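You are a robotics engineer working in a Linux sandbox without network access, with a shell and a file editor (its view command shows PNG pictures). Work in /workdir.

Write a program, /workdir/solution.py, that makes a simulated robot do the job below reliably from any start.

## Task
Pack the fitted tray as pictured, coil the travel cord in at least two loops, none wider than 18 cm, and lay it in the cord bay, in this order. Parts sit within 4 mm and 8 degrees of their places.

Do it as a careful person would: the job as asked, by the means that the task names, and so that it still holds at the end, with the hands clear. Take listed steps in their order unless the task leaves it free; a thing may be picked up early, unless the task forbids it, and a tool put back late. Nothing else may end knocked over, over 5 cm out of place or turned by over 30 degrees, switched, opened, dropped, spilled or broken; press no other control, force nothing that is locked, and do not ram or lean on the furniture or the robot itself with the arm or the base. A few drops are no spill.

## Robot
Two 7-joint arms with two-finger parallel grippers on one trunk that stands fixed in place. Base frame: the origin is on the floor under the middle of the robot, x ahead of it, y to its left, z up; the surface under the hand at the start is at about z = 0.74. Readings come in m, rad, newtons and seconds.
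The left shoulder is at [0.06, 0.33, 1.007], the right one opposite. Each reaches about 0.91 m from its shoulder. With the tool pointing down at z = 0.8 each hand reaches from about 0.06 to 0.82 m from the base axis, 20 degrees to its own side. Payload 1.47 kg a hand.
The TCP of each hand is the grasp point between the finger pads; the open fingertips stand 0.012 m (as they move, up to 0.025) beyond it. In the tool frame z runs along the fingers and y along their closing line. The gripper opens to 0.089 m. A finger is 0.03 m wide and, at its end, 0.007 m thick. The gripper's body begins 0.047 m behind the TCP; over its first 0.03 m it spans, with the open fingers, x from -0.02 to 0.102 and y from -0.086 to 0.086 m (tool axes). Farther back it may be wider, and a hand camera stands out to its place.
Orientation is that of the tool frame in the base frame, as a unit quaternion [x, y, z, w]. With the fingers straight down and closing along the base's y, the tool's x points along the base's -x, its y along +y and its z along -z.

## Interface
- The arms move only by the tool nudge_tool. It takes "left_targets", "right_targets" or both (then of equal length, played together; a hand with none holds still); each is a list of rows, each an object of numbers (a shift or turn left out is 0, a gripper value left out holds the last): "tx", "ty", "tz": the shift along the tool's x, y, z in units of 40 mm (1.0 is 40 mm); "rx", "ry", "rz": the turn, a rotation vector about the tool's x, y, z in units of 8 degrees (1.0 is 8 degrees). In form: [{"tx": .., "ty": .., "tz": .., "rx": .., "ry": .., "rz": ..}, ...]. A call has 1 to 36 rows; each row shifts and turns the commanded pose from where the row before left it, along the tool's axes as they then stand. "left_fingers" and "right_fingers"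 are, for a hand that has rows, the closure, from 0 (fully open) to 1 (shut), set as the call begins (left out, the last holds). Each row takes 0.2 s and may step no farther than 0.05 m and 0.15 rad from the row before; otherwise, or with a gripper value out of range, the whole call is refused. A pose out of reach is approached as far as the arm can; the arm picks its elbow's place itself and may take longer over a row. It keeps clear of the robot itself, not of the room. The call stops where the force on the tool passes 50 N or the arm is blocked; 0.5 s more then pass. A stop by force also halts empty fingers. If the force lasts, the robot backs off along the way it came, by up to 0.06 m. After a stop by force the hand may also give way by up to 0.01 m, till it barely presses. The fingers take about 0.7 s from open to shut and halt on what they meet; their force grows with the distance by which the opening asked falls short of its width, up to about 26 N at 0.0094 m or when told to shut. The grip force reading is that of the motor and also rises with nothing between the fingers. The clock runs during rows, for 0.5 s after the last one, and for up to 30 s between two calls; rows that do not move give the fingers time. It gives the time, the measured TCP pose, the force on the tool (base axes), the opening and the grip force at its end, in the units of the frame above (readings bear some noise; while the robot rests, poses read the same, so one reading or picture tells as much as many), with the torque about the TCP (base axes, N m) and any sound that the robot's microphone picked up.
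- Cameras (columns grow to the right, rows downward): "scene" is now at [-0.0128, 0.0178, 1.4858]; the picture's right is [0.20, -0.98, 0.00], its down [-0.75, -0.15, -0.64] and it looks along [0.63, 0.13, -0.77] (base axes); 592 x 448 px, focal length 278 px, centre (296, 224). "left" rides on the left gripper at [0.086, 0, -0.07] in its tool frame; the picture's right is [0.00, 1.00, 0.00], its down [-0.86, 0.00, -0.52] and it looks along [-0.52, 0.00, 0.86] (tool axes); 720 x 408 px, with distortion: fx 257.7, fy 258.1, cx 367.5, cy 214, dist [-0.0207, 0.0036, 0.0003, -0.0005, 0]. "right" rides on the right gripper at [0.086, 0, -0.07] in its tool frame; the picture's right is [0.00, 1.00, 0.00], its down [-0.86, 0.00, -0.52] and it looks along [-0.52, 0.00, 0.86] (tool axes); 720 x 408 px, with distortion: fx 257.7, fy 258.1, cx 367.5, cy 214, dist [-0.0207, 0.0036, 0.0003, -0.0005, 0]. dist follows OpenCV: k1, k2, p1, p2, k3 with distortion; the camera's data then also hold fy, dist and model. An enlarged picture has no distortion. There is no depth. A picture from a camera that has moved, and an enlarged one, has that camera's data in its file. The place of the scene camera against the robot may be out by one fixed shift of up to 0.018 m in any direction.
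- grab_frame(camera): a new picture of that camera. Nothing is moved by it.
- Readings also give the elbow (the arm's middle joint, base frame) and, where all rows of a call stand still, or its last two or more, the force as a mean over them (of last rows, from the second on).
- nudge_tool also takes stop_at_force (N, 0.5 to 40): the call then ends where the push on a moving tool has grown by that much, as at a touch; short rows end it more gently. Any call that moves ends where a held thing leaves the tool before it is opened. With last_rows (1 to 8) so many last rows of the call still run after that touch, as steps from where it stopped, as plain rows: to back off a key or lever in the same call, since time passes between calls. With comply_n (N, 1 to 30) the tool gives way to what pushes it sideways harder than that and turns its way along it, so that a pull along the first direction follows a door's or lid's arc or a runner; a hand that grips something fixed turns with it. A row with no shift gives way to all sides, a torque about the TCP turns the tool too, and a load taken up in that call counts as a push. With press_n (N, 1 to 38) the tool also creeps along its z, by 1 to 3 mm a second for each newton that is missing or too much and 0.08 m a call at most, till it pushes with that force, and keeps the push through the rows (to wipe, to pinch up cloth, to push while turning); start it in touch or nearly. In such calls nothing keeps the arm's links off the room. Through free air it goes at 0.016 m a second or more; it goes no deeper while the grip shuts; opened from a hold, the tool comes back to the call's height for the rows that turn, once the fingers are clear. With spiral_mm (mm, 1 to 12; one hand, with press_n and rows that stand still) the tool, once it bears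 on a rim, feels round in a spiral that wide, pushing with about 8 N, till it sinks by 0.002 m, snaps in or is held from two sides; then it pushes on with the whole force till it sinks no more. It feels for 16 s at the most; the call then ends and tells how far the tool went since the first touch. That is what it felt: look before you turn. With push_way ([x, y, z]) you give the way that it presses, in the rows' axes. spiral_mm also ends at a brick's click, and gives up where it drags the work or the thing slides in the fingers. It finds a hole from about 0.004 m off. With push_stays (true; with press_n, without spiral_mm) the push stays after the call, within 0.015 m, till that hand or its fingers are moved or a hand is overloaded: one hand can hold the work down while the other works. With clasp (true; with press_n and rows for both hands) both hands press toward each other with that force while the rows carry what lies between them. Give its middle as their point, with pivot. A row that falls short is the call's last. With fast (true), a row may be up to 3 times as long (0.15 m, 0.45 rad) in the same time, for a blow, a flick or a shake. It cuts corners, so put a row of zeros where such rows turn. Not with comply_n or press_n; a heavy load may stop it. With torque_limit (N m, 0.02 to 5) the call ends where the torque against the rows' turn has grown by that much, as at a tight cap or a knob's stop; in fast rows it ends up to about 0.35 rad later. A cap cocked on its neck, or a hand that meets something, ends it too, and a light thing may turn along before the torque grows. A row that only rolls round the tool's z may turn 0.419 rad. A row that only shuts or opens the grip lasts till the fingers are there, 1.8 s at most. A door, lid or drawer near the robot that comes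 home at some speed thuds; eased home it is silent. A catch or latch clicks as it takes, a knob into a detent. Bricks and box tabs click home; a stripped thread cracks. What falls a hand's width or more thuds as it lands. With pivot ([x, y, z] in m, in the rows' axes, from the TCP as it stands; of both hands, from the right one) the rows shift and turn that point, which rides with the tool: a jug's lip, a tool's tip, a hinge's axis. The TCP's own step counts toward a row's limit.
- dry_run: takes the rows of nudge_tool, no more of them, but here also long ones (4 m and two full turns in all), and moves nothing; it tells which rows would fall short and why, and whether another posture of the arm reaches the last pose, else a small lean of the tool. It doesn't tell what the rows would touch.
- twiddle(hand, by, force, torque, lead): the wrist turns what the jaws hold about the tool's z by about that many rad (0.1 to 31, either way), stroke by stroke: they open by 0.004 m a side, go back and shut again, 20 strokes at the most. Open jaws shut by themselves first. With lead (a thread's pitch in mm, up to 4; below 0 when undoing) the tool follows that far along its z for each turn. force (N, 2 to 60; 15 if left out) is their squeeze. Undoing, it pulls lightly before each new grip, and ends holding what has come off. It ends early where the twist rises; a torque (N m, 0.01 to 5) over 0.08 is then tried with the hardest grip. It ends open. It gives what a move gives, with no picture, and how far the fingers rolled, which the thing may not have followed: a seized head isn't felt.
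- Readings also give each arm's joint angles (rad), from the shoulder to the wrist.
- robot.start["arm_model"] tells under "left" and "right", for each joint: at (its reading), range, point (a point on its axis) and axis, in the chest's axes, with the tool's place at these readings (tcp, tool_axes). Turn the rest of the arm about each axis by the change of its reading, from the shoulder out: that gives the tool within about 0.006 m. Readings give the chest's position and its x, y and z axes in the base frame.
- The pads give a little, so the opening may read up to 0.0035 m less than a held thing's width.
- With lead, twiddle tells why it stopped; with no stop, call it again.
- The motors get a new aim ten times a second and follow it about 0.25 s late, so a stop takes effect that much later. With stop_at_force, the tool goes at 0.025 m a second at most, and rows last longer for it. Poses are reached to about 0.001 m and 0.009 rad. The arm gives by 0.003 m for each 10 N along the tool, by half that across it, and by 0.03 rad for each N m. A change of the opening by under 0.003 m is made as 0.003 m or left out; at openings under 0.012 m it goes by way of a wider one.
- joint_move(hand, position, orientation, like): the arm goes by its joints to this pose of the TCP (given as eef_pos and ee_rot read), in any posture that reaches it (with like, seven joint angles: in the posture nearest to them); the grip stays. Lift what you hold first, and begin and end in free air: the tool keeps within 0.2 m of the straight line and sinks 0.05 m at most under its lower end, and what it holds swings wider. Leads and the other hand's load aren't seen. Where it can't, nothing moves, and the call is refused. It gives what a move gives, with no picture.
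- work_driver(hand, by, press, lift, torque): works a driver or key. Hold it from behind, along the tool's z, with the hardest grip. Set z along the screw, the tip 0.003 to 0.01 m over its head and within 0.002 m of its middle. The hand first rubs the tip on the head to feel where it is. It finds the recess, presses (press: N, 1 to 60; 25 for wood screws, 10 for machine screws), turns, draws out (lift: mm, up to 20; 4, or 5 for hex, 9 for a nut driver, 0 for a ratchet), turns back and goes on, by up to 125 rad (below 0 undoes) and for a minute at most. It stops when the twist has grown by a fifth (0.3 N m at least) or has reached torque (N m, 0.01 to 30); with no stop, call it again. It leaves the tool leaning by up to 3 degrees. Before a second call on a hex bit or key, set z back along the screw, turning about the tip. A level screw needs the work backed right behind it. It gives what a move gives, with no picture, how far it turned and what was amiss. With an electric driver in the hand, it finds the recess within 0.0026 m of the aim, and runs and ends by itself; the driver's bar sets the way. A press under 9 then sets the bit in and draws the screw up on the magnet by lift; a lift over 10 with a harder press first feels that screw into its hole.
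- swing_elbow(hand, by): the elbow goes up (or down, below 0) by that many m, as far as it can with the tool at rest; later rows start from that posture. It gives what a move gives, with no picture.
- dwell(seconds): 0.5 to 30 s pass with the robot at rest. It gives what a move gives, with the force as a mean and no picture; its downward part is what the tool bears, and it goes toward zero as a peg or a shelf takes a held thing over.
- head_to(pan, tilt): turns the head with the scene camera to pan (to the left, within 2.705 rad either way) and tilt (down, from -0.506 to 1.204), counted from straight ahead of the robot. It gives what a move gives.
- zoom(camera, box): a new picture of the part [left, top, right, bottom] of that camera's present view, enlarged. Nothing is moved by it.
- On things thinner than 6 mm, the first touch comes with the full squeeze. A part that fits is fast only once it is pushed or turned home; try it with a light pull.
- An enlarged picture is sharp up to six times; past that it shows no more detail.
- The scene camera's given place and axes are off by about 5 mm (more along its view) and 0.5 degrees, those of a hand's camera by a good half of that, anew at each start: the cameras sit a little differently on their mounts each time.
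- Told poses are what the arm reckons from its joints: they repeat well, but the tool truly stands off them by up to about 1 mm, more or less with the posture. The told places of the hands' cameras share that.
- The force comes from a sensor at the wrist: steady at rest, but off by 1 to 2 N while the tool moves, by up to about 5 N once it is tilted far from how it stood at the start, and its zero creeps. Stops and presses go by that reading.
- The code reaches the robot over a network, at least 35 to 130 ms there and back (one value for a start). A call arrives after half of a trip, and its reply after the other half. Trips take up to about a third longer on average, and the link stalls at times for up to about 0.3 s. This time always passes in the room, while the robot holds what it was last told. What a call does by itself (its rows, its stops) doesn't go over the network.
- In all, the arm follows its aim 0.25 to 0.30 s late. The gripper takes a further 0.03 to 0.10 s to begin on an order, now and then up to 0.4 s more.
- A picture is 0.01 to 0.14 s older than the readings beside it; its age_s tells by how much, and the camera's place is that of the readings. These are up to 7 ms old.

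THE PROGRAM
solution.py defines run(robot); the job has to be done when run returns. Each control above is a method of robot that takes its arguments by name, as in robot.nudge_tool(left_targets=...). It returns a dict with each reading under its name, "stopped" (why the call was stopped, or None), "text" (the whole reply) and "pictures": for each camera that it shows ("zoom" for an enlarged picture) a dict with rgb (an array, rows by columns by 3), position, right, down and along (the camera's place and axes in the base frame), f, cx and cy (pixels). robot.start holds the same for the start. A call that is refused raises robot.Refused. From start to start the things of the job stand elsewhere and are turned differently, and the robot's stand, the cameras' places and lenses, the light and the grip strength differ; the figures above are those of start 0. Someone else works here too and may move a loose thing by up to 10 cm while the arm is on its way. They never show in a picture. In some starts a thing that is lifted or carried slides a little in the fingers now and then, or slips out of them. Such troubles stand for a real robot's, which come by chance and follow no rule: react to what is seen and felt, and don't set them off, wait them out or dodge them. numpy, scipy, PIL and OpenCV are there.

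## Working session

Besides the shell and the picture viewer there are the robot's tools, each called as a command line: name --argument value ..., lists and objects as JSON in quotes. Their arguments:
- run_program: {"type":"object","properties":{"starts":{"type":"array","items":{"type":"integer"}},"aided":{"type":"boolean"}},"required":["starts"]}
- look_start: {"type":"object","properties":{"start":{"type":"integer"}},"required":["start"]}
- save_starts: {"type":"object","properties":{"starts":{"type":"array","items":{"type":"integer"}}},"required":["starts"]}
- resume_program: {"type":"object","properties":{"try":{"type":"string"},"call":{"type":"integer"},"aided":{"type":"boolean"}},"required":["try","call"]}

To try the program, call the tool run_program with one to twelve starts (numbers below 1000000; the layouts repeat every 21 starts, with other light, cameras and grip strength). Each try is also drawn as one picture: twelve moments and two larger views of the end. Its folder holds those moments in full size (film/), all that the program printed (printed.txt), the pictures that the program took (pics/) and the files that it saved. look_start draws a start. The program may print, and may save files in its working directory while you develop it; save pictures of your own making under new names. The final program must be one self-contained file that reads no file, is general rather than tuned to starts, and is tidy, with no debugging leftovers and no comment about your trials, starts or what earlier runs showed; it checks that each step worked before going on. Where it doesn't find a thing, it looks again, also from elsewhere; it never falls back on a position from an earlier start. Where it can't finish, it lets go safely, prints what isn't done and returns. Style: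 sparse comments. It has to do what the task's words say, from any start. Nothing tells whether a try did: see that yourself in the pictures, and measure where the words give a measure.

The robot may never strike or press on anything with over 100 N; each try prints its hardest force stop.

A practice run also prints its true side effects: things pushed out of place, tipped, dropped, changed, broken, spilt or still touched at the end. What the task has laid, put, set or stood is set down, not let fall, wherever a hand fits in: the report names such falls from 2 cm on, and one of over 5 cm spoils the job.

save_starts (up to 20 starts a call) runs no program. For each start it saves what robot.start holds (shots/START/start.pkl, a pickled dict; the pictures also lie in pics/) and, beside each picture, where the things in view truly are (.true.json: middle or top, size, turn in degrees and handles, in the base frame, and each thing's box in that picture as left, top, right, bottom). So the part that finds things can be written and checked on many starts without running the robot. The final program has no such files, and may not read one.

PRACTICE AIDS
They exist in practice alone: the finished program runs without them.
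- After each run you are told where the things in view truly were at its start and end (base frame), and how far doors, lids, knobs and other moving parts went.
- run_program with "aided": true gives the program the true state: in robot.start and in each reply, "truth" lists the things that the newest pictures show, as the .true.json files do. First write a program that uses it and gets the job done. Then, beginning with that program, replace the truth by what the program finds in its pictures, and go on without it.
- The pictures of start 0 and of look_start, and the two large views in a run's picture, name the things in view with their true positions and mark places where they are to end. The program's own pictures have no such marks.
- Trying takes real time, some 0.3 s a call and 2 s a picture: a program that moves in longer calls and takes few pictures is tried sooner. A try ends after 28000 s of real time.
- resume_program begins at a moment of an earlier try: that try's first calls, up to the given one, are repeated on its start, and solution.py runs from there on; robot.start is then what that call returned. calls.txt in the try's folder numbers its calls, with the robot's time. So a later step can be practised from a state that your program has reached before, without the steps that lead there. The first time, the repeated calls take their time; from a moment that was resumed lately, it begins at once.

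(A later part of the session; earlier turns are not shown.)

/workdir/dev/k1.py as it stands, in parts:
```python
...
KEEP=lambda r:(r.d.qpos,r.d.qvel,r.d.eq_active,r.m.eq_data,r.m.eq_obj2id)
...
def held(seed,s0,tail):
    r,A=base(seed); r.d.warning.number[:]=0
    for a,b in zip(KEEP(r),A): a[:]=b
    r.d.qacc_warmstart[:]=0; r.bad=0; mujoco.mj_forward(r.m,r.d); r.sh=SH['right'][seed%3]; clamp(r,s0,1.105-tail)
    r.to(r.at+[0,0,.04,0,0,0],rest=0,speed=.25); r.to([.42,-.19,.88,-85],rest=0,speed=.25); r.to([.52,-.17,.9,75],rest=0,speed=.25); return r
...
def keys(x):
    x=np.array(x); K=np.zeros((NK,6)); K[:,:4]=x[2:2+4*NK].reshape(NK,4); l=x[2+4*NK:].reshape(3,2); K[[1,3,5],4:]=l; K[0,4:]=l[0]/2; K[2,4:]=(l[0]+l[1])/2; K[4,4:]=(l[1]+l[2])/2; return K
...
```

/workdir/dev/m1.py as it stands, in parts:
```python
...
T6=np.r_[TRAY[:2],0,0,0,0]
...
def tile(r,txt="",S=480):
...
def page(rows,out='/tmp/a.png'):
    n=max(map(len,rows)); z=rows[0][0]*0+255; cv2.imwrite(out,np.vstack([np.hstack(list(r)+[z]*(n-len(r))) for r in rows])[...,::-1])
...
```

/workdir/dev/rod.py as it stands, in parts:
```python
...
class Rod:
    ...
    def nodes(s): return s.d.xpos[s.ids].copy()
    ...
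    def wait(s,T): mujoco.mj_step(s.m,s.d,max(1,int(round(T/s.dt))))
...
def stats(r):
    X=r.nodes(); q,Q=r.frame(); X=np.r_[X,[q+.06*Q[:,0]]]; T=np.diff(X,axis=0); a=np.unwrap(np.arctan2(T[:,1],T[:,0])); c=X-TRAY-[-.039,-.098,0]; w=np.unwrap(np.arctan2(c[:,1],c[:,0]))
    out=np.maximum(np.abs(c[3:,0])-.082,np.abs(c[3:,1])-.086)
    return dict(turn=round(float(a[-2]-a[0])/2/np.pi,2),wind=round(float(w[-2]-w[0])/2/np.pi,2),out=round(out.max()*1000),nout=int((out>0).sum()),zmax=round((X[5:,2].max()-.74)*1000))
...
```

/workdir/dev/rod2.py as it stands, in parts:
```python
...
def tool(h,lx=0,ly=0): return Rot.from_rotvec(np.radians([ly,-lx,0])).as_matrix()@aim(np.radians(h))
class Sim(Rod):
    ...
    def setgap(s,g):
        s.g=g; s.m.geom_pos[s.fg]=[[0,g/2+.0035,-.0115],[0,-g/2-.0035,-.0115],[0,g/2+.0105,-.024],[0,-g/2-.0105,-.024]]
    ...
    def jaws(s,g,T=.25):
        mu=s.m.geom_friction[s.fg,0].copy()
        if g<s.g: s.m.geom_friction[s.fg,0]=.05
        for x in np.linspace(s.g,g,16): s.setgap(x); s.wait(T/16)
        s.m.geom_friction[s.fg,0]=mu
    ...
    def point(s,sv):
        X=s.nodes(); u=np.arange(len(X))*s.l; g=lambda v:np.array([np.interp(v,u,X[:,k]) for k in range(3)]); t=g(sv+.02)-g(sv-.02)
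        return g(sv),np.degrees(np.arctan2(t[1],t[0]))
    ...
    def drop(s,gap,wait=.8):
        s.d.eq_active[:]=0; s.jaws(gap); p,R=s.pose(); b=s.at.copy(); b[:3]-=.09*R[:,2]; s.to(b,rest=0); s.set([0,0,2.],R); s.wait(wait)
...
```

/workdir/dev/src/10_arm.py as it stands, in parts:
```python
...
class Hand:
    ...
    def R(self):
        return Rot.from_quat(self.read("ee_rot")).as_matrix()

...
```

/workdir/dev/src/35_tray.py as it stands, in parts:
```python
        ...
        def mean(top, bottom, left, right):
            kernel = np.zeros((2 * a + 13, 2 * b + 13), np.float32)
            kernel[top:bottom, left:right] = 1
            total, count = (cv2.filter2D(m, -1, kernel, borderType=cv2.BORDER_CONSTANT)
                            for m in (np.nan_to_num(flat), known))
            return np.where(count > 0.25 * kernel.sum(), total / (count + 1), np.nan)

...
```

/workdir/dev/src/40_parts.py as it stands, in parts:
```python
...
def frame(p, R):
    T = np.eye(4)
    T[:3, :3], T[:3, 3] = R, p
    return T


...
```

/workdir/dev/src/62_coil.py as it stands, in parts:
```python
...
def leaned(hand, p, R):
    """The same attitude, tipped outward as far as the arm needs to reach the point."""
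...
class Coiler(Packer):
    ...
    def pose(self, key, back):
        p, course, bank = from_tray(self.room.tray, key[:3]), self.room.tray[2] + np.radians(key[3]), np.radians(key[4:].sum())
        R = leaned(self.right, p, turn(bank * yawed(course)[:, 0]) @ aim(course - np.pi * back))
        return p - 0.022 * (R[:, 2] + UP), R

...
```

View /tmp/a.png

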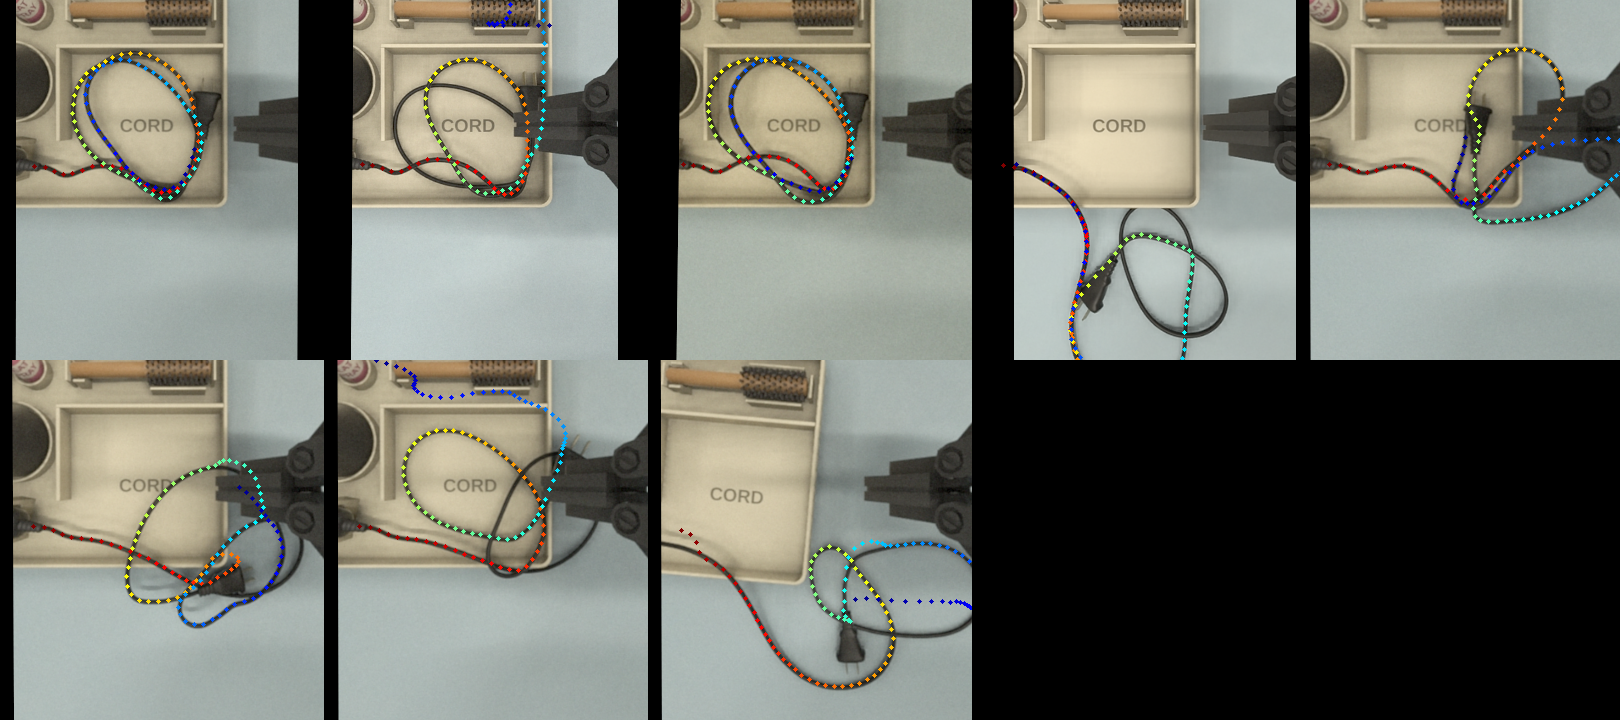

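```bash
cd /workdir && cat dev/rod2.py dev/m1.py dev/m3.py; sed -n 1,60p dev/r2.py
```

```text
import os; os.environ['OMP_NUM_THREADS']='1'; os.environ['OPENBLAS_NUM_THREADS']='1'
from rod import *
import rod
mujoco.set_mju_user_warning(lambda m:None)
C=TRAY+[-.039,-.098,0]
def tool(h,lx=0,ly=0): return Rot.from_rotvec(np.radians([ly,-lx,0])).as_matrix()@aim(np.radians(h))
class Sim(Rod):
    def __init__(s,Lg=0.155,gj=1.0,mu=0.45,mplug=0.025,N=40,rho=0.03,dt=0.007,tau=0.03,mutray=None,muf=0.8,muc=None,tilt=1.0,drop=.012,lscale=1.015,mend=1.0,it=40,packed=True,dr=(0,0,0),dz=0,mroot=2,muplug=None,cx=0.037):
        s.N=N; s.dt=dt; Dr=(D0[0]+[0,0,-.0055*(1-tilt)],Rot.from_rotvec(np.array([.24*tilt,.14*tilt,-.022])).as_matrix()); Q=Dr[1]@Rot.from_rotvec(dr).as_matrix(); Dr=(Dr[0]+Dr[1]@ROOT-Q@ROOT+[0,0,dz],Q); P=rest(N,Dr,drop); P=P[0]+(P-P[0])*lscale
        l=np.linalg.norm(np.diff(P,axis=0),axis=1).mean(); s.l=l; k=rho*9.81*Lg**3/l; mutray=mutray or mu; muc=muc or mu; Fs=[]
        for i in range(N+1):
            t=(P[i+1]-P[i]) if i<N else np.array([0,-1,0.055]); t=t/np.linalg.norm(t); y=np.cross([0,0,1],t); y/=np.linalg.norm(y); Fs.append(np.array([t,y,np.cross(t,y)]).T)
        body=''; pp,pR=Dr
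        for i in range(N+1):
            body+=f'<body name="c{i}" pos="{f(pR.T@(P[i]-pp))}" quat="{f(wxyz(pR.T@Fs[i]))}">'; pp,pR=P[i],Fs[i]; m=mroot if i==0 else mend if i==N else 1
            for ax,kk in (('0 1 0',k*m),('0 0 1',k*m),('1 0 0',k*gj*m)): body+=f'<joint type="hinge" axis="{ax}" stiffness="{kk}" damping="{kk*tau}" armature="{k*dt*dt}"/>'
            if i<N: body+=f'<geom type="capsule" fromto="0 0 0 {np.linalg.norm(P[i+1]-P[i])} 0 0" size="0.0025" mass="{rho*l}" friction="{muc}" contype="1" conaffinity="1"/>'
            else: body+=f'<geom type="capsule" fromto="0.005 0 0 0.02 0 0" size="0.006" mass="{mplug*.2}" friction="{muc}"/><geom type="box" pos="0.037 0 0" size="0.015 0.0135 0.0085" mass="{mplug*.75}" friction="{muplug or muc}" priority="{2 if muplug else 0}"/><geom type="box" pos="0.06 0 0" size="0.008 0.007 0.003" mass="{mplug*.05}" friction="{muc}"/>'
        body+='</body>'*(N+1)
        def box(x0,x1,y0,y1,z1): return f'<geom type="box" pos="{f(TRAY+[(x0+x1)/2,(y0+y1)/2,.72+(z1+.02)/2])}" size="{f([(x1-x0)/2,(y1-y0)/2,(z1+.02)/2])}" friction="{mutray}" priority="1" contype="0"/>'
        tray=box(-.125,.125,-.188,.188,.005)+box(-.125,-.121,-.188,.188,.029)+box(.121,.125,-.188,.188,.029)+box(-.125,.125,-.188,-.184,.029)+box(.043,.047,-.188,-.008,.029)+box(-.055,.047,-.012,-.008,.029)+box(-.098,-.052,.034,.05,.043)
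        for c,r,h in (((.01,.048),.04,.03),((.01,.048),.025,.061),((.09,.028),.014,.079)) if packed else (): tray+=f'<geom type="cylinder" pos="{f(TRAY+[*c,.74+h/2])}" size="{r} {h/2}" friction="{mu}" contype="0"/>'
        tray+=f'<geom type="capsule" fromto="{f(TRAY+[.086,-.11,.761])} {f(TRAY+[.086,-.16,.761])}" size="0.016" friction="{mu}" contype="0"/><geom type="box" pos="0.888 0.14 0.873" euler="0 40 0" size="0.003 0.19 0.172" friction="{mu}" contype="0"/>'
        h0=np.array([.054,0,0]); g=f'contype="0" friction="{muf}" priority="1"'
        hand=f'''<body name="hand" pos="0 0 2" gravcomp="1"><freejoint/><inertial pos="0 0 0" mass="1000" diaginertia="100 100 100"/>
<geom name="f0" type="box" size="0.013 0.0035 0.036" {g}/><geom name="f1" type="box" size="0.013 0.0035 0.036" {g}/><geom name="f2" type="box" size="0.012 0.006 0.024" {g}/><geom name="f3" type="box" size="0.012 0.006 0.024" {g}/>
<geom type="box" pos="0 0 -0.085" size="0.025 0.05 0.04" {g}/><geom type="box" pos="0.086 0 -0.08" size="0.015 0.02 0.015" {g}/></body>'''
        welds=''.join(f'<weld body1="hand" body2="c{N}" active="false" solref="{2*dt} 1" solimp="0.999 0.9999 0.001" torquescale="0.3"/>' for i in range(4))
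        xml=f'''<mujoco><option timestep="{dt}" integrator="implicitfast" cone="elliptic" impratio="3" iterations="{it}" jacobian="dense" solver="PGS" tolerance="1e-9"><flag midphase="disable"/></option>
<default><geom solref="{2*dt} 1" solimp="0.99 0.999 0.001"/></default><worldbody><geom type="plane" pos="0 0 0.74" size="2 2 1" friction="{mu}" priority="1" contype="0"/>{tray}
<body name="dryer" mocap="true" pos="{f(Dr[0])}" quat="{f(wxyz(Dr[1]))}"><geom type="capsule" fromto="{f(h0)} {f(h0+.105*HD)}" size="0.015" contype="0" friction="{mu}"/><geom type="capsule" fromto="{f(h0+.11*HD)} {f(h0+.134*HD)}" size="0.0055" contype="0" friction="{mu}"/><geom type="capsule" fromto="0.036 0 0 0.1 0 0" size="0.035" contype="0" friction="{mu}"/>{body}</body>{hand}</worldbody><contact><exclude body1="dryer" body2="c0"/></contact><equality>{welds}</equality></mujoco>'''
        s.m=mujoco.MjModel.from_xml_string(xml); s.d=mujoco.MjData(s.m); s.ids=[s.m.body(f'c{i}').id for i in range(N+1)]; s.mid={'dryer':0}; s.fg=[s.m.geom(f'f{i}').id for i in range(4)]
        s.m.geom_sameframe[s.fg]=0; s.setgap(.03); mujoco.mj_forward(s.m,s.d); s.bad=0
    def setgap(s,g):
        s.g=g; s.m.geom_pos[s.fg]=[[0,g/2+.0035,-.0115],[0,-g/2-.0035,-.0115],[0,g/2+.0105,-.024],[0,-g/2-.0105,-.024]]
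    def pose(s,n='hand'):
        if n=='dryer': return Rod.pose(s,n)
        if n=='left': return np.array([0,0,2.]),np.eye(3)
        return s.d.qpos[-7:-4].copy(),Rot.from_quat(np.roll(s.d.qpos[-4:],-1)).as_matrix()
    def set(s,p,R): s.d.qpos[-7:-4]=p; s.d.qpos[-4:]=wxyz(R); s.d.qvel[-6:]=0
    def go(s,a,b,speed=.2,rest=.1):
        """a, b: x,y,z,heading,lean x,lean y"""
        a=np.r_[a,np.zeros(6-len(a))]; b=np.r_[b,np.zeros(6-len(b))]; T=max(np.linalg.norm(b[:3]-a[:3])/speed,abs(b[3]-a[3])/(speed*450),.2); K=max(2,int(T/s.dt/8))
        P=a+(b-a)*(np.arange(K+1)/K)[:,None]; Q=Rot.from_rotvec(np.radians(np.c_[P[:,5],-P[:,4],0*P[:,0]]))*Rot.from_euler('Z',np.radians(P[:,3])[:,None])*Rot.from_rotvec([np.pi,0,0])
        W=(Q[:-1].inv()*Q[1:]).as_rotvec()/(8*s.dt); q=np.roll(Q.as_quat(),1,1); v=(b-a)[:3]/(K*8*s.dt)
        for i in range(K):
            s.d.qpos[-7:-4]=P[i,:3]; s.d.qpos[-4:]=q[i]; s.d.qvel[-6:-3]=v; s.d.qvel[-3:]=W[i]; mujoco.mj_step(s.m,s.d,8)
        s.d.qpos[-7:-4]=P[-1,:3]; s.d.qpos[-4:]=q[-1]; s.d.qvel[-6:]=0; s.wait(rest); s.at=b
    def to(s,b,**k): s.go(s.at,b,**k)
    def jaws(s,g,T=.25):
        mu=s.m.geom_friction[s.fg,0].copy()
        if g<s.g: s.m.geom_friction[s.fg,0]=.05
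        for x in np.linspace(s.g,g,16): s.setgap(x); s.wait(T/16)
        s.m.geom_friction[s.fg,0]=mu
    def between(s):
        p,R=s.pose(); X=(s.nodes()-p)@R; out=[]
        for i in range(1,s.N):
            if X[i,0]*X[i+1,0]<=0:
                c=X[i]+(X[i+1]-X[i])*X[i,0]/(X[i,0]-X[i+1,0])
                if abs(c[1])<s.g/2+.002 and -.02<c[2]<.026: out.append(i)
        return out
    def weld(s,idx):
        p,R=s.pose()
        for e,i in enumerate(idx[:4]):
            q,Q=s.frame(i); s.m.eq_obj2id[e]=s.ids[i]; s.m.eq_data[e,:3]=0; s.m.eq_data[e,3:6]=R.T@(q-p); s.m.eq_data[e,6:10]=wxyz(R.T@Q); s.d.eq_active[e]=1
    def point(s,sv):
        X=s.nodes(); u=np.arange(len(X))*s.l; g=lambda v:np.array([np.interp(v,u,X[:,k]) for k in range(3)]); t=g(sv+.02)-g(sv-.02)
        return g(sv),np.degrees(np.arctan2(t[1],t[0]))
    def floor(s,p): return .7455 if abs(p[0]-TRAY[0])<.13 and abs(p[1]-TRAY[1])<.193 else .7403
    def cord(s,sv,ref,dh=0,gap=.022):
        p,a=s.point(sv); a=dedup(a,ref)+dh; k=np.array([p[0],p[1],max(s.floor(p),p[2]-.006)+.0243,a,0,0]); s.setgap(gap); s.go(k+[0,0,.05,0,0,0],k,rest=0)
        n=max(1,len(s.between())); s.jaws(.0053*n); idx=s.between(); s.weld(idx); return idx
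    def plug(s,ref):
        q,Q=s.frame(); a=dedup(np.degrees(np.arctan2(Q[1,0],Q[0,0])),ref); p=q+.03*Q[:,0]; k=np.array([p[0],p[1],max(s.floor(p),p[2]-.008)+.0245,a,0,0]); s.setgap(.045); s.go(k+[0,0,.05,0,0,0],k,rest=0)
        y=Q.T@tool(a)[:,1]; s.jaws(2*(abs(y[1])*.0135+abs(y[2])*.0085)+.0005); idx=[s.N]+[i for i in s.between() if i<s.N-2]; s.weld(idx); return idx
    def drop(s,gap,wait=.8):
        s.d.eq_active[:]=0; s.jaws(gap); p,R=s.pose(); b=s.at.copy(); b[:3]-=.09*R[:,2]; s.to(b,rest=0); s.set([0,0,2.],R); s.wait(wait)
    def score(s):
        X=s.nodes(); q,Q=s.frame(); X=np.r_[X,[q+.03*Q[:,0],q+.065*Q[:,0]]]
        if s.d.warning.number.any() or not np.isfinite(X).all(): return 300.
        c=X-C; st=stats(s); out=np.linalg.norm(np.maximum(np.abs(c[3:,:2])-[.080,.084],0),axis=1)*1000; w=np.ones(len(out)); w[-2:]=2; w[:3]=.3
        up=np.maximum(X[6:,2]-.765,0)*1000; Y=X[4:-2,:2]; wide=np.linalg.norm(Y[:,None]-Y,axis=2).max()*1000
        return float(np.sqrt(out)@w*.5+out.max()*.3+up.mean()*1.5+up.max()*.15+min(1,max(0,2.25-st['turn']))*50+min(1,max(0,2.35-st['wind']))*30+.2*min(80,max(0,wide-172)))
def part(s,i0,i1,turn):
    X=s.nodes(); q,Q=s.frame(); X=np.r_[X,[q+.03*Q[:,0],q+.065*Q[:,0]]]; X=X[int(i0/s.l):int(i1/s.l)+1]
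    if s.d.warning.number.any() or not np.isfinite(X).all(): return 300.
    T=np.diff(X,axis=0); a=np.unwrap(np.arctan2(T[:,1],T[:,0])); out=np.linalg.norm(np.maximum(np.abs((X-C)[:,:2])-[.080,.084],0),axis=1)*1000; up=np.maximum(X[:,2]-.76,0)*1000
    return float(np.sqrt(out).sum()*.5+up.mean()*1.5+min(1,max(0,turn-(a[-1]-a[0])/6.283))*50)
def world(seed,spread=1.):
    g=np.random.default_rng(seed); e=lambda v:np.exp(g.normal()*v*spread)
    r=Sim(Lg=.155*e(.06),gj=1.0*e(.12),mu=.45*e(.12),mutray=.45*e(.2),muc=.45*e(.25),mplug=.025*e(.3),tilt=1+g.normal()*.1*spread,lscale=1.012+g.normal()*.006*spread,N=int(g.integers(38,43))); seated(r); return r
def show(r,txt=''): return draw(r,txt)
import sys; _A=sys.argv[1:]; sys.argv=sys.argv[:1]
from k1 import *
sys.argv+=_A
T6=np.r_[TRAY[:2],0,0,0,0]
def K6(k): return np.r_[k,np.zeros(6-len(k))]+T6
def tile(r,txt="",S=480):
    X=r.nodes()-TRAY; q,Q=r.frame(); q=q-TRAY; im=np.full((int(.47*S),int(.46*S),3),255,np.uint8); top=lambda p:(int((.10-p[1])*S),int((.10-p[0])*S))
    for a,b in (((-.123,-.186),(.123,.186)),((.045,-.186),(.045,-.01)),((-.055,-.01),(.045,-.01))): cv2.rectangle(im,top(a),top(b),(200,170,120),1)
    for c,rr in (((.01,.048),.04),((.09,.028),.014)): cv2.circle(im,top(c),int(rr*S),(150,150,150),1)
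    cv2.line(im,top(D1[0]-TRAY+[.054,0,0]),top(D1[0]-TRAY+ROOT),(190,190,190),10)
    X=np.r_[X,[q+.068*Q[:,0]]]
    for i in np.argsort(X[1:,2]+X[:-1,2]):
        z=(X[i,2]+X[i+1,2])/2; c=(0,0,0) if z<.758 else (0,150,0) if z<.769 else (255,140,0) if z<.79 else (255,0,0) if z<.85 else (0,0,255)
        cv2.line(im,top(X[i]),top(X[i+1]),c,6 if i==len(X)-2 else 2,cv2.LINE_AA)
    for s in (.15,.3,.45): cv2.circle(im,top(r.point(s)[0]-TRAY),3,(0,200,200),-1)
    p,R=r.pose()
    if p[2]<1.9: p=p-TRAY+.0245*R[:,2]; cv2.circle(im,top(p),5,(200,0,200),1); cv2.line(im,top(p),top(p+.03*R[:,0]),(200,0,200),1)
    cv2.putText(im,txt,(3,12),0,.4,(0,0,0),1,cv2.LINE_AA); cv2.rectangle(im,(0,0),im.shape[1::-1],(0,0,0),1); return im
def go(r,keys,ims=None,speed=.15):
    for k in keys:
        r.to(leaned(r,K6(k)),rest=0,speed=speed)
        if ims is not None: ims.append(tile(r,' '.join(f'{v:.3g}' for v in k[:4]).replace('0.','.')))
def end(r,ims=None):
    h=r.score(); r.drop(.02,.6); s=r.score()
    if ims is not None: ims.append(tile(r,'%.0f %.0f t%.2f'%(h,s,stats(r)['turn'])))
    return h,s
def page(rows,out='/tmp/a.png'):
    n=max(map(len,rows)); z=rows[0][0]*0+255; cv2.imwrite(out,np.vstack([np.hstack(list(r)+[z]*(n-len(r))) for r in rows])[...,::-1])
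if __name__=='__main__':
    W=[(0.068,-0.187,0.893,100,0.5,8.5),(0.038,-0.042,0.946,105,1,17),(-0.026,0.012,0.90,152,10,10.5),(-0.177,-0.016,0.892,221,19,4),(-0.143,-0.002,0.835,362,8,-2.5),(-0.052,-0.151,0.777,350,-3.5,-9)]
    PULL=[(.06,-.17,.9,100),(.02,.03,.93,170),(-.10,.02,.92,240),(-.11,-.2,.86,280),(-.09,-.2,.81,300),(-.05,-.16,.777,350)]
    FAR=[(.09,-.17,.86,90),(.09,.05,.90,160),(-.03,.07,.90,230),(-.05,-.05,.86,300),(.03,-.13,.82,370),(-.03,-.16,.777,370)]
    rows=[]
    for K,seed,s0 in ((W,0,.64),(W,1,.64),(PULL,0,.64),(PULL,0,.58),(FAR,0,.64),(FAR,0,.58)):
        r=held(seed,s0,.05); I=[tile(r)]; go(r,K,I); end(r,I); rows.append(I)
    page(rows)
from m2 import *
@functools.lru_cache(None)
def ready0(seed,i0,it):
    r=held(seed,i0*.01,it*.01); r.wait(.2); return r,[a.copy() for a in KEEP(r)],r.at.copy(),r.g
def begin(seed,s0,tail):
    r,A,at,g=ready0(seed,int(round(s0*100)),int(round(tail*100))); r.d.warning.number[:]=0
    for a,b in zip(KEEP(r),A): a[:]=b
    r.d.qacc_warmstart[:]=0; r.bad=0; r.at=at.copy(); r.setgap(g); r.sh=SH['right'][seed%3]; mujoco.mj_forward(r.m,r.d); r.F=[]; return r
def lower(r):
    """the lower strand under the fingers: s, offset to the left, angle, height"""
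    X,s=curve(r); p,R=r.pose(); p=p+.0245*R[:,2]; m=(s>.08)&(s<.4); i=np.flatnonzero(m)[np.linalg.norm(X[m,:2]-p[:2],axis=1).argmin()]; t=X[i+3]-X[i-3]; t/=np.linalg.norm(t[:2]); d=X[i]-p
    return s[i],d[1]*t[0]-d[0]*t[1],dedup(np.degrees(np.arctan2(t[1],t[0]))-r.at[3],0),X[i,2]-.74
if __name__=='__main__':
    rows=[]
    A=[(-.07,-.17,.88,130),(-.13,-.09,.85,190),(-.2,-.1,.80,235),(-.21,-.12,.775,245)]
    B=[(-.13,-.2,.86,130),(-.2,-.12,.83,190),(-.23,-.1,.79,220),(-.2,-.1,.775,230)]
    for K,seed in ((A,0),(A,1),(A,2),(B,0),(B,1),(B,2)):
        r=begin(seed,.63,.05); I=[tile(r)]; go(r,K,I); r.wait(.3); print(np.round(lower(r),3)); rows.append(I)
    page([rows[i]+rows[i+3][1:] for i in range(3)])
import lib
from l1 import *
from cal2 import res
def clamp(r,s0,s1,gap=.0058):
    """weld both strands into the fingers at these arc lengths"""
    p0,a0=r.point(s0); p1,a1=r.point(s1); a0=dedup(a0,-60); a1=dedup(a1,-130); th=(a0+a1)/2; p=(p0+p1)/2; k=np.array([p[0],p[1],.7655,th,0,0]); R=tool(th); r.d.eq_active[:]=0; r.m.eq_obj1id[:]=r.m.body('hand').id; r.setgap(.14); r.set(k[:3],R); r.at=k; G=[]
    for e,(s,z) in enumerate(((s0,.0222),(s1,.0168))):
        i=int(s/r.l); q,Q=r.frame(i); t=R[:,0]; ax=np.cross(Q[:,0],t); W=Rot.from_rotvec(ax/np.linalg.norm(ax)*np.arccos(Q[:,0]@t)).as_matrix()@Q
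        r.m.eq_obj2id[e]=r.ids[i]; r.d.eq_active[e]=1; G.append((R.T@(q-k[:3]),np.array([-(s-i*r.l),0,z]),Rot.from_matrix(R.T@Q),Rot.from_matrix(R.T@W)))
    for u in np.linspace(0,1,13)[1:]:
        for e,(a,b,A,B) in enumerate(G): r.m.eq_data[e,:3]=0; r.m.eq_data[e,3:6]=a+u*(b-a); r.m.eq_data[e,6:10]=np.roll((A*Rot.from_rotvec(u*(A.inv()*B).as_rotvec())).as_quat(),1)
        r.wait(.03)
    r.jaws(gap+.004,.15)
def pts(r): q,Q=r.frame(); return np.r_[curve(r)[0][::2],[q+u*Q[:,0] for u in (.02,.04,.06)]]
def loop(r,end=(.36,-.18,.7665,260)):
    r.sh=SH['right'][0]; r.plug(-60); path(r,[r.at+[0,0,.04,0,0,0],[.40,-.55,1.0,-80],[.45,-.5,.9,-60],[.62,-.34,.8,10],[.72,-.25,.8,60],[.68,-.12,.82,130],[.56,-.07,.83,200],[.48,-.11,.81,270],[.375,-.155,.785,266],end])
NAMES='Lg gj mu mplug dr0 dr1 dr2 mroot s0 s1 drop'.split(); X0=[.14,.7,.48,.024,-.03,-.24,-.115,1.9,.705,1.03,.029]; SIG=[.008,.15,.05,.004,.08,.06,.04,.3,.008,.008,.005]
def mk(x,**k):
    Lg,gj,mu,mp,a,b,c,mr,s0,s1,dp=x; r=Sim(Lg=Lg,gj=max(gj,.1),mu=mu,mutray=.45,muc=.7,mplug=max(mp,.005),dr=(a,b,c),dz=-.001,drop=max(dp,.005),lscale=1.013,mroot=max(mr,.5),tau=.032,N=40,**k); seated(r); return r
V=lib.load('026','w')[2:]; XD=np.load('runs/023_start1/trace_d.npy')
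def dist(v):
    g=v.raw['rgb'].mean(2); m=g<.42*np.median(g); from scipy.ndimage import distance_transform_edt as edt
    return edt(~m).astype(np.float32)
DM=[dist(v) for v in V]
def replay(x):
    r=mk(x); drag(r,TA,1.5); e0=np.linalg.norm(res(r)-TA,axis=1).mean()*1000; loop(r); drag(r,XD,1.); clamp(r,*x[8:10]); S=[]
    for K in ([r.at+[0,0,.04,0,0,0],[.42,-.19,.88,-85]],[[.52,-.17,.9,75]],[[.604,.029,.938,152,-8,-2]],[[.479,-.002,.91,142,-15,-4],[.56,.049,.921,280,-4,0]],[[.483,.056,.821,355,-3,-1]],[[.555,-.045,.776,385,-2.6,-1.3]]):
        path(r,K); r.wait(.4); S.append(pts(r))
    return S,e0
def cost(x,g=0):
    try: S,e0=replay(x)
    except Exception: return 99
    E=[np.minimum(lib.sample(d,v.project(X),0)*np.linalg.norm(X-v.p,axis=1)/v.f*1000,25).mean() for v,d,X in zip(V,DM,S)]
    return float(np.nan_to_num(np.mean(E)+.15*e0+.03*(((np.array(x)-X0)/SIG)**2).sum()/3,nan=99))
if __name__=='__main__':
    if len(sys.argv)>1: x,b=cma(cost,X0,SIG,100,lam=14,T=float(sys.argv[1])); np.save('dev/r2.npy',x)
    x=np.load('dev/r2.npy'); print(dict(zip(NAMES,x.round(3).tolist())),cost(x)); S,e=replay(x); print(e)
    ims=[cv2.resize(lib.dots(v,a,r=1.5),(600,340),interpolation=cv2.INTER_AREA) for v,a in zip(V,S)]; cv2.imwrite('/tmp/a.png',np.vstack([np.hstack(ims[:3]),np.hstack(ims[3:])])[...,::-1])
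```

```bash
cd /workdir && sed -n 1,32p dev/k1.py | cut -c1-420; grep -n -A8 "^def leaned\|^def path\|^def stats\|^def curve\|^def cma" dev/*.py | cut -c1-330 | head -70
```

```text
from l1 import *
from cal2 import res
exec(open('dev/r2.py').read().split("def clamp")[1].split("NAMES=")[0].join(["def clamp",""]))
def world5(seed,spread=1.):
    g=np.random.default_rng(seed); e=lambda v:np.exp(g.normal()*v*spread); n=lambda v:g.normal()*v*spread
    r=Sim(Lg=.143*e(.05),gj=.78*e(.12),mu=.44*e(.15),mutray=.45*e(.25),muc=.7*e(.3),mplug=.0255*e(.15),dr=(n(.1),-.23+n(.06),-.125+n(.04)),dz=-.001,drop=.031,lscale=1.013+n(.004),mroot=2.2,tau=.032,N=int(g.integers(39,44))); seated(r); drag(r,TA,1.5); return r
KEEP=lambda r:(r.d.qpos,r.d.qvel,r.d.eq_active,r.m.eq_data,r.m.eq_obj2id)
@functools.lru_cache(None)
def base(seed):
    r=world5(seed); loop(r,(.36,-.15,.7665,260)); return r,[a.copy() for a in KEEP(r)]
def held(seed,s0,tail):
    r,A=base(seed); r.d.warning.number[:]=0
    for a,b in zip(KEEP(r),A): a[:]=b
    r.d.qacc_warmstart[:]=0; r.bad=0; mujoco.mj_forward(r.m,r.d); r.sh=SH['right'][seed%3]; clamp(r,s0,1.105-tail)
    r.to(r.at+[0,0,.04,0,0,0],rest=0,speed=.25); r.to([.42,-.19,.88,-85],rest=0,speed=.25); r.to([.52,-.17,.9,75],rest=0,speed=.25); return r
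def ground(p,m):
    x,y=(p-TRAY[:2]).T; h=np.where((np.abs(x)<.125+m)&(np.abs(y)<.188+m),.769,.74); h=np.where((np.abs(x+.039)<.082-m)&(np.abs(y+.098)<.086-m),.747,h)
    for c,r,z in (((.01,.048),.04,.775),((.01,.048),.026,.801),((.09,.028),.014,.82),((.085,-.11),.017,.777),((.085,-.155),.017,.777),((-.082,.015),.008,.787),((-.078,.04),.017,.796),((-.07,.07),.018,.796),((-.06,.14),.05,.818),((.01,.14),.04,.818),((.09,.12),.05,.8)): h=np.where(np.hypot(x-c[0],y-c[1])<r+m,np.maximum(h,z),h)
    return h
def clear(K):
    P=np.concatenate([np.linspace(a,b,10) for a,b in zip(K,K[1:])]); pen=0
    for ax,ay in ((.015,.012),(.015,-.012),(-.015,.012),(-.015,-.012)):
        a=np.radians(P[:,3]); q=P[:,:2]+np.c_[ax*np.cos(a)-ay*np.sin(a),ax*np.sin(a)+ay*np.cos(a)]+.0245*np.radians(P[:,4:6])
        pen=np.maximum(pen,ground(q,.005)+.003-(P[:,2]-.0245))
    cam=P[:,:2]-.085*np.c_[np.cos(a),np.sin(a)]; pen=np.maximum(pen,ground(cam,.035)+.008-(P[:,2]+.047-.1*np.radians(np.hypot(*P[:,4:6].T))))
    return 150*np.maximum(pen,0).sum()
NK=6
def keys(x):
    x=np.array(x); K=np.zeros((NK,6)); K[:,:4]=x[2:2+4*NK].reshape(NK,4); l=x[2+4*NK:].reshape(3,2); K[[1,3,5],4:]=l; K[0,4:]=l[0]/2; K[2,4:]=(l[0]+l[1])/2; K[4,4:]=(l[1]+l[2])/2; return K
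def play(x,seed,ims=None,noise=1.,gen=0):
    g=np.random.default_rng(seed+1000*gen); s0,tail=np.clip(x[0],.52,.70),np.clip(x[1],.05,.11); r=held(seed,s0+noise*g.normal()*.010,tail+noise*g.normal()*.008); K=keys(x)
    r.bad+=300*(abs(s0-x[0])+abs(tail-x[1]))+1000*max(0,K[-1,2]-.785)+max(0,np.hypot(*K[-1,4:])-15)+np.maximum(0,K[:,3]-395).sum()+clear(np.r_[[r.at],K])+max(0,.36-(1.105-tail-s0))*300
dev/cma.py:3:def cma(fn,x0,sig,gens,lam=16,seed=0,log=None,T=1e9):
dev/cma.py-4-    """plain CMA-ES in units of sig"""
dev/cma.py-5-    x0=np.array(x0,float); sig=np.array(sig,float); n=len(x0); rng=np.random.default_rng(seed); mu=lam//2
dev/cma.py-6-    w=np.log(mu+.5)-np.log(np.arange(1,mu+1)); w/=w.sum(); me=1/(w**2).sum()
dev/cma.py-7-    cc=(4+me/n)/(n+4+2*me/n); cs=(me+2)/(n+me+5); c1=2/((n+1.3)**2+me); cm=min(1-c1,2*(me-2+1/me)/((n+2)**2+me)); ds=1+cs+2*max(0,np.sqrt((me-1)/(n+1))-1)
dev/cma.py-8-    m=np.zeros(n); C=np.eye(n); s=1.; pc=np.zeros(n); ps=np.zeros(n); chi=np.sqrt(n)*(1-1/(4*n)); best=(1e18,x0); t0=time.time()
dev/cma.py-9-    with Pool(2) as pool:
dev/cma.py-10-        for g in range(gens):
dev/cma.py-11-            D,B=np.linalg.eigh(C); D=np.sqrt(np.maximum(D,1e-12)); Z=rng.normal(size=(lam,n)); Y=Z*D@B.T; X=x0+(m+s*Y)*sig
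--
dev/pq.py:6:def curve(r):
dev/pq.py-7-    X=r.nodes(); u=np.arange(len(X))*r.l; s=np.arange(0,u[-1],.005); return np.array([np.interp(s,u,c) for c in X.T]).T,s
dev/pq.py-8-def crossing(r):
dev/pq.py-9-    X,s=curve(r); D=np.linalg.norm(X[:,None,:2]-X[:,:2],axis=2); D[(s[:,None]>s-.25)|(s<.8)|(s[:,None]<.35)]=9; i,j=np.unravel_index(D.argmin(),D.shape)
dev/pq.py-10-    a=np.degrees(np.unwrap(np.arctan2(*np.gradient(X,axis=0)[:,1::-1].T)))
dev/pq.py-11-    return dict(d=D[i,j],s0=s[i],s1=s[j],tail=s[-1]-s[j],p=(X[i]+X[j])/2,a0=a[i],a1=a[j]-360,dz=X[j,2]-X[i,2],z=X[i:j,2].max())
dev/pq.py-12-from cal2 import drag,A as REAL
dev/pq.py-13-SH={'left':np.array([[.06,.33],[.06,.38],[.01,.38]]),'right':np.array([[.06,-.33],[.06,-.28],[.01,-.28]])}
dev/pq.py-14-LAM=np.radians(np.arange(0,60.))
dev/pq.py:15:def leaned(r,k,window=False):
dev/pq.py-16-    """adds the outward lean that the arm needs; books what breaks its limits"""
dev/pq.py-17-    k=np.r_[k,np.zeros(6-len(k))]; d=k[:2]-r.sh; R=np.linalg.norm(d); u=d/R
dev/pq.py-18-    ok=np.hypot(R-.247*np.sin(LAM)-.076*np.cos(LAM),k[2]+.247*np.cos(LAM)-.076*np.sin(LAM)-1.007)<.638; need=(ok.argmax() if ok.any() else 60)-k[4:]@u
dev/pq.py-19-    if R>.62 and need>0: k[4:]+=need*u
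dev/pq.py-20-    ah=np.degrees(np.arctan2(d[1],d[0])); r.bad+=window*(max(0,k[3]-ah-196)+max(0,ah-k[3]-185))*.5+max(0,np.hypot(*k[4:])-28)*.5+max(0,.29-k[0])*300
dev/pq.py-21-    return k
dev/pq.py:22:def path(r,keys,ims=None,d=0,window=False):
dev/pq.py-23-    for k in keys:
dev/pq.py-24-        k=leaned(r,k,window); r.to(k+d,rest=0,speed=.15)
dev/pq.py-25-        if ims is not None: ims.append(show(r,str(np.round(k[:4],2).tolist())))
dev/pq.py-26-def pinch(r,c,gap=.04,dh=0):
dev/pq.py-27-    a=(c['a0']+c['a1'])/2+dh; p=c['p']; k=leaned(r,np.array([p[0],p[1],r.floor(p)+.0247,a,0,0])); r.setgap(gap); r.go(k+[0,0,.05,0,0,0],k,rest=0); r.jaws(.0058,.5); idx=r.between(); r.weld(idx); return idx
dev/pq.py-28-def start(seed,ims=None):
dev/pq.py-29-    r=world3(seed); r.sh=SH['right'][seed%3]
dev/pq.py-30-    if seed%2: drag(r,REAL,2.5)
--
dev/rod.py:122:def stats(r):
dev/rod.py-123-    X=r.nodes(); q,Q=r.frame(); X=np.r_[X,[q+.06*Q[:,0]]]; T=np.diff(X,axis=0); a=np.unwrap(np.arctan2(T[:,1],T[:,0])); c=X-TRAY-[-.039,-.098,0]; w=np.unwrap(np.arctan2(c[:,1],c[:,0]))
dev/rod.py-124-    out=np.maximum(np.abs(c[3:,0])-.082,np.abs(c[3:,1])-.086)
dev/rod.py-125-    return dict(turn=round(float(a[-2]-a[0])/2/np.pi,2),wind=round(float(w[-2]-w[0])/2/np.pi,2),out=round(out.max()*1000),nout=int((out>0).sum()),zmax=round((X[5:,2].max()-.74)*1000))
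dev/rod.py-126-def seated(r):
dev/rod.py-127-    r.wait(.2); carry(r,D0[0]+D0[1]@gD+[0,-.01,.1],D0[1]@GD,.15); carry(r,[.5,.38,.88],GD); carry(r,D1[0]+gD+[0,0,.07],GD); carry(r,D1[0]+gD,GD,.1); r.wait(.5)
dev/rod.py-128-def takeplug(r,h='right'):
dev/rod.py-129-    q,Q=r.frame(); a=np.arctan2(Q[1,0],Q[0,0]); R=aim(a); p=q+.0285*Q[:,0]+[0,0,.018]; r.gap[h]=.027; r.put(h,p,R); r.grip(h); return p,a
dev/rod.py-130-def yawpath(r,h,keys,speed=.2,ims=None):
```

```bash
cd /workdir && cat > dev/n1.py <<'EOF'
from m1 import *
ROUND=[(-0.125,-0.35,0.83,80),(-0.138,-0.276,0.825,112),(-0.176,-0.21,0.825,142),(-0.22,-0.16,0.82,168),(-0.25,-0.125,0.81,185),(-0.25,-0.125,0.79,185)]
def KB(k):
    k=np.r_[k,0,0][:6]; h=np.radians(k[3]); lx,ly=-k[4]*np.sin(h)+k[5]*np.cos(h),k[4]*np.cos(h)+k[5]*np.sin(h); R=tool(k[3],lx,ly)
    return np.r_[k[:3]-.022*(R[:,2]+[0,0,1]),k[3],lx,ly]
def stroke(r,keys,ims=None,speed=.12):
    for a,b in zip(keys,keys[1:]):
        a,b=np.r_[a,0,0][:6],np.r_[b,0,0][:6]; n=int(abs(b[3]-a[3])/30)+1 if a[4] or b[4] else 1
        for k in np.linspace(a,b,n+1)[1:]: r.to(leaned(r,KB(k)+T6),rest=0,speed=speed)
        if ims is not None: ims.append(tile(r,' '.join(f'{v:.3g}' for v in b[:5]).replace('0.','.')))
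def third(r,lead,slots):
    p,a=r.point(lead); k=np.array([p[0],p[1],.777,185,0,0]); r.setgap(.14); r.to(k,rest=0); p,a=r.point(lead); k=np.array([p[0],p[1],.7655,197,0,0]); r.to(k+[0,0,.008,0,0,0],rest=0); p,R=r.pose(); G=[]
    i=int(lead/r.l); q,Q=r.frame(i); t=R[:,0]; ax=np.cross(Q[:,0],t); W=Rot.from_rotvec(ax/np.linalg.norm(ax)*np.arccos(Q[:,0]@t)).as_matrix()@Q
    r.m.eq_obj2id[2]=r.ids[i]; r.d.eq_active[2]=1; a,b,A,B=R.T@(q-p),np.array([-(lead-i*r.l),0,.0222]),Rot.from_matrix(R.T@Q),Rot.from_matrix(R.T@W); z=r.m.eq_data[:2,5].copy()
    for u in np.linspace(0,1,11)[1:]:
        r.m.eq_data[2,:3]=0; r.m.eq_data[2,3:6]=a+u*(b-a); r.m.eq_data[2,6:10]=np.roll((A*Rot.from_rotvec(u*(A.inv()*B).as_rotvec())).as_quat(),1); r.m.eq_data[:2,5]=z-min(1,2*u)*slots; r.wait(.03)
    r.jaws(.0098,.15); return np.r_[k[:2]-TRAY[:2],.7735,197]
@functools.lru_cache(None)
def ready3(seed,il,i0,it):
    r=held(seed,i0*.001,it*.001); stroke(r,[(-.105,-.28,.9,75)]+ROUND); key=third(r,il*.001,.0054+.004*(seed%2)); return r,[a.copy() for a in KEEP(r)],r.at.copy(),r.g,key
def begin3(seed,lead,s0,tail):
    r,A,at,g,key=ready3(seed,*[int(round(v*1000)) for v in (lead,s0,tail)]); r.d.warning.number[:]=0
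    for a,b in zip(KEEP(r),A): a[:]=b
    r.d.qacc_warmstart[:]=0; r.bad=0; r.at=at.copy(); r.setgap(g); r.sh=SH['right'][seed%3]; mujoco.mj_forward(r.m,r.d); return r,key
def report(r):
    X=r.nodes(); Y=X[5:,:2]; st=stats(r); return f"z{X[:,2].mean()*1000-740:.0f}/{st['zmax']} o{st['out']} w{np.linalg.norm(Y[:,None]-Y,axis=2).max()*1000:.0f} t{st['turn']}"
def place(seed,lead,s0,tail,K,ims=None):
    r,key=begin3(seed,lead,s0,tail); stroke(r,[key,(key[0]+.012,key[1]-.008,.80,200,15)]+list(K),ims); r.drop(.02,.6); return r
K0=[(-0.165,-0.16,0.82,208,30),(-0.135,-0.172,0.83,245,30),(-0.105,-0.17,0.83,285,10),(-0.10,-0.14,0.865,300,0),(-0.08,-0.13,0.865,340,0),(-0.08,-0.152,0.82,346,0),(-0.08,-0.158,0.777,348,0)]
if __name__=='__main__':
    rows=[]
    for seed,lead in ((0,.21),(1,.21),(2,.22),(3,.22),(4,.2)):
        t=time.time(); I=[]; r=place(seed,lead,.625,.05,K0,I); I.append(tile(r,report(r))); rows.append(I[1:]); print(report(r),time.time()-t)
    page(rows)
EOF
python3 dev/n1.py
```

```text
z35/91 o70 w267 t0.25 2.2707321643829346
z72/201 o196 w291 t0.52 2.657052993774414
z27/53 o18 w170 t2.24 2.3141651153564453
z29/84 o195 w346 t0.39 2.4963877201080322
z17/38 o-2 w166 t2.24 2.376112699508667
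```

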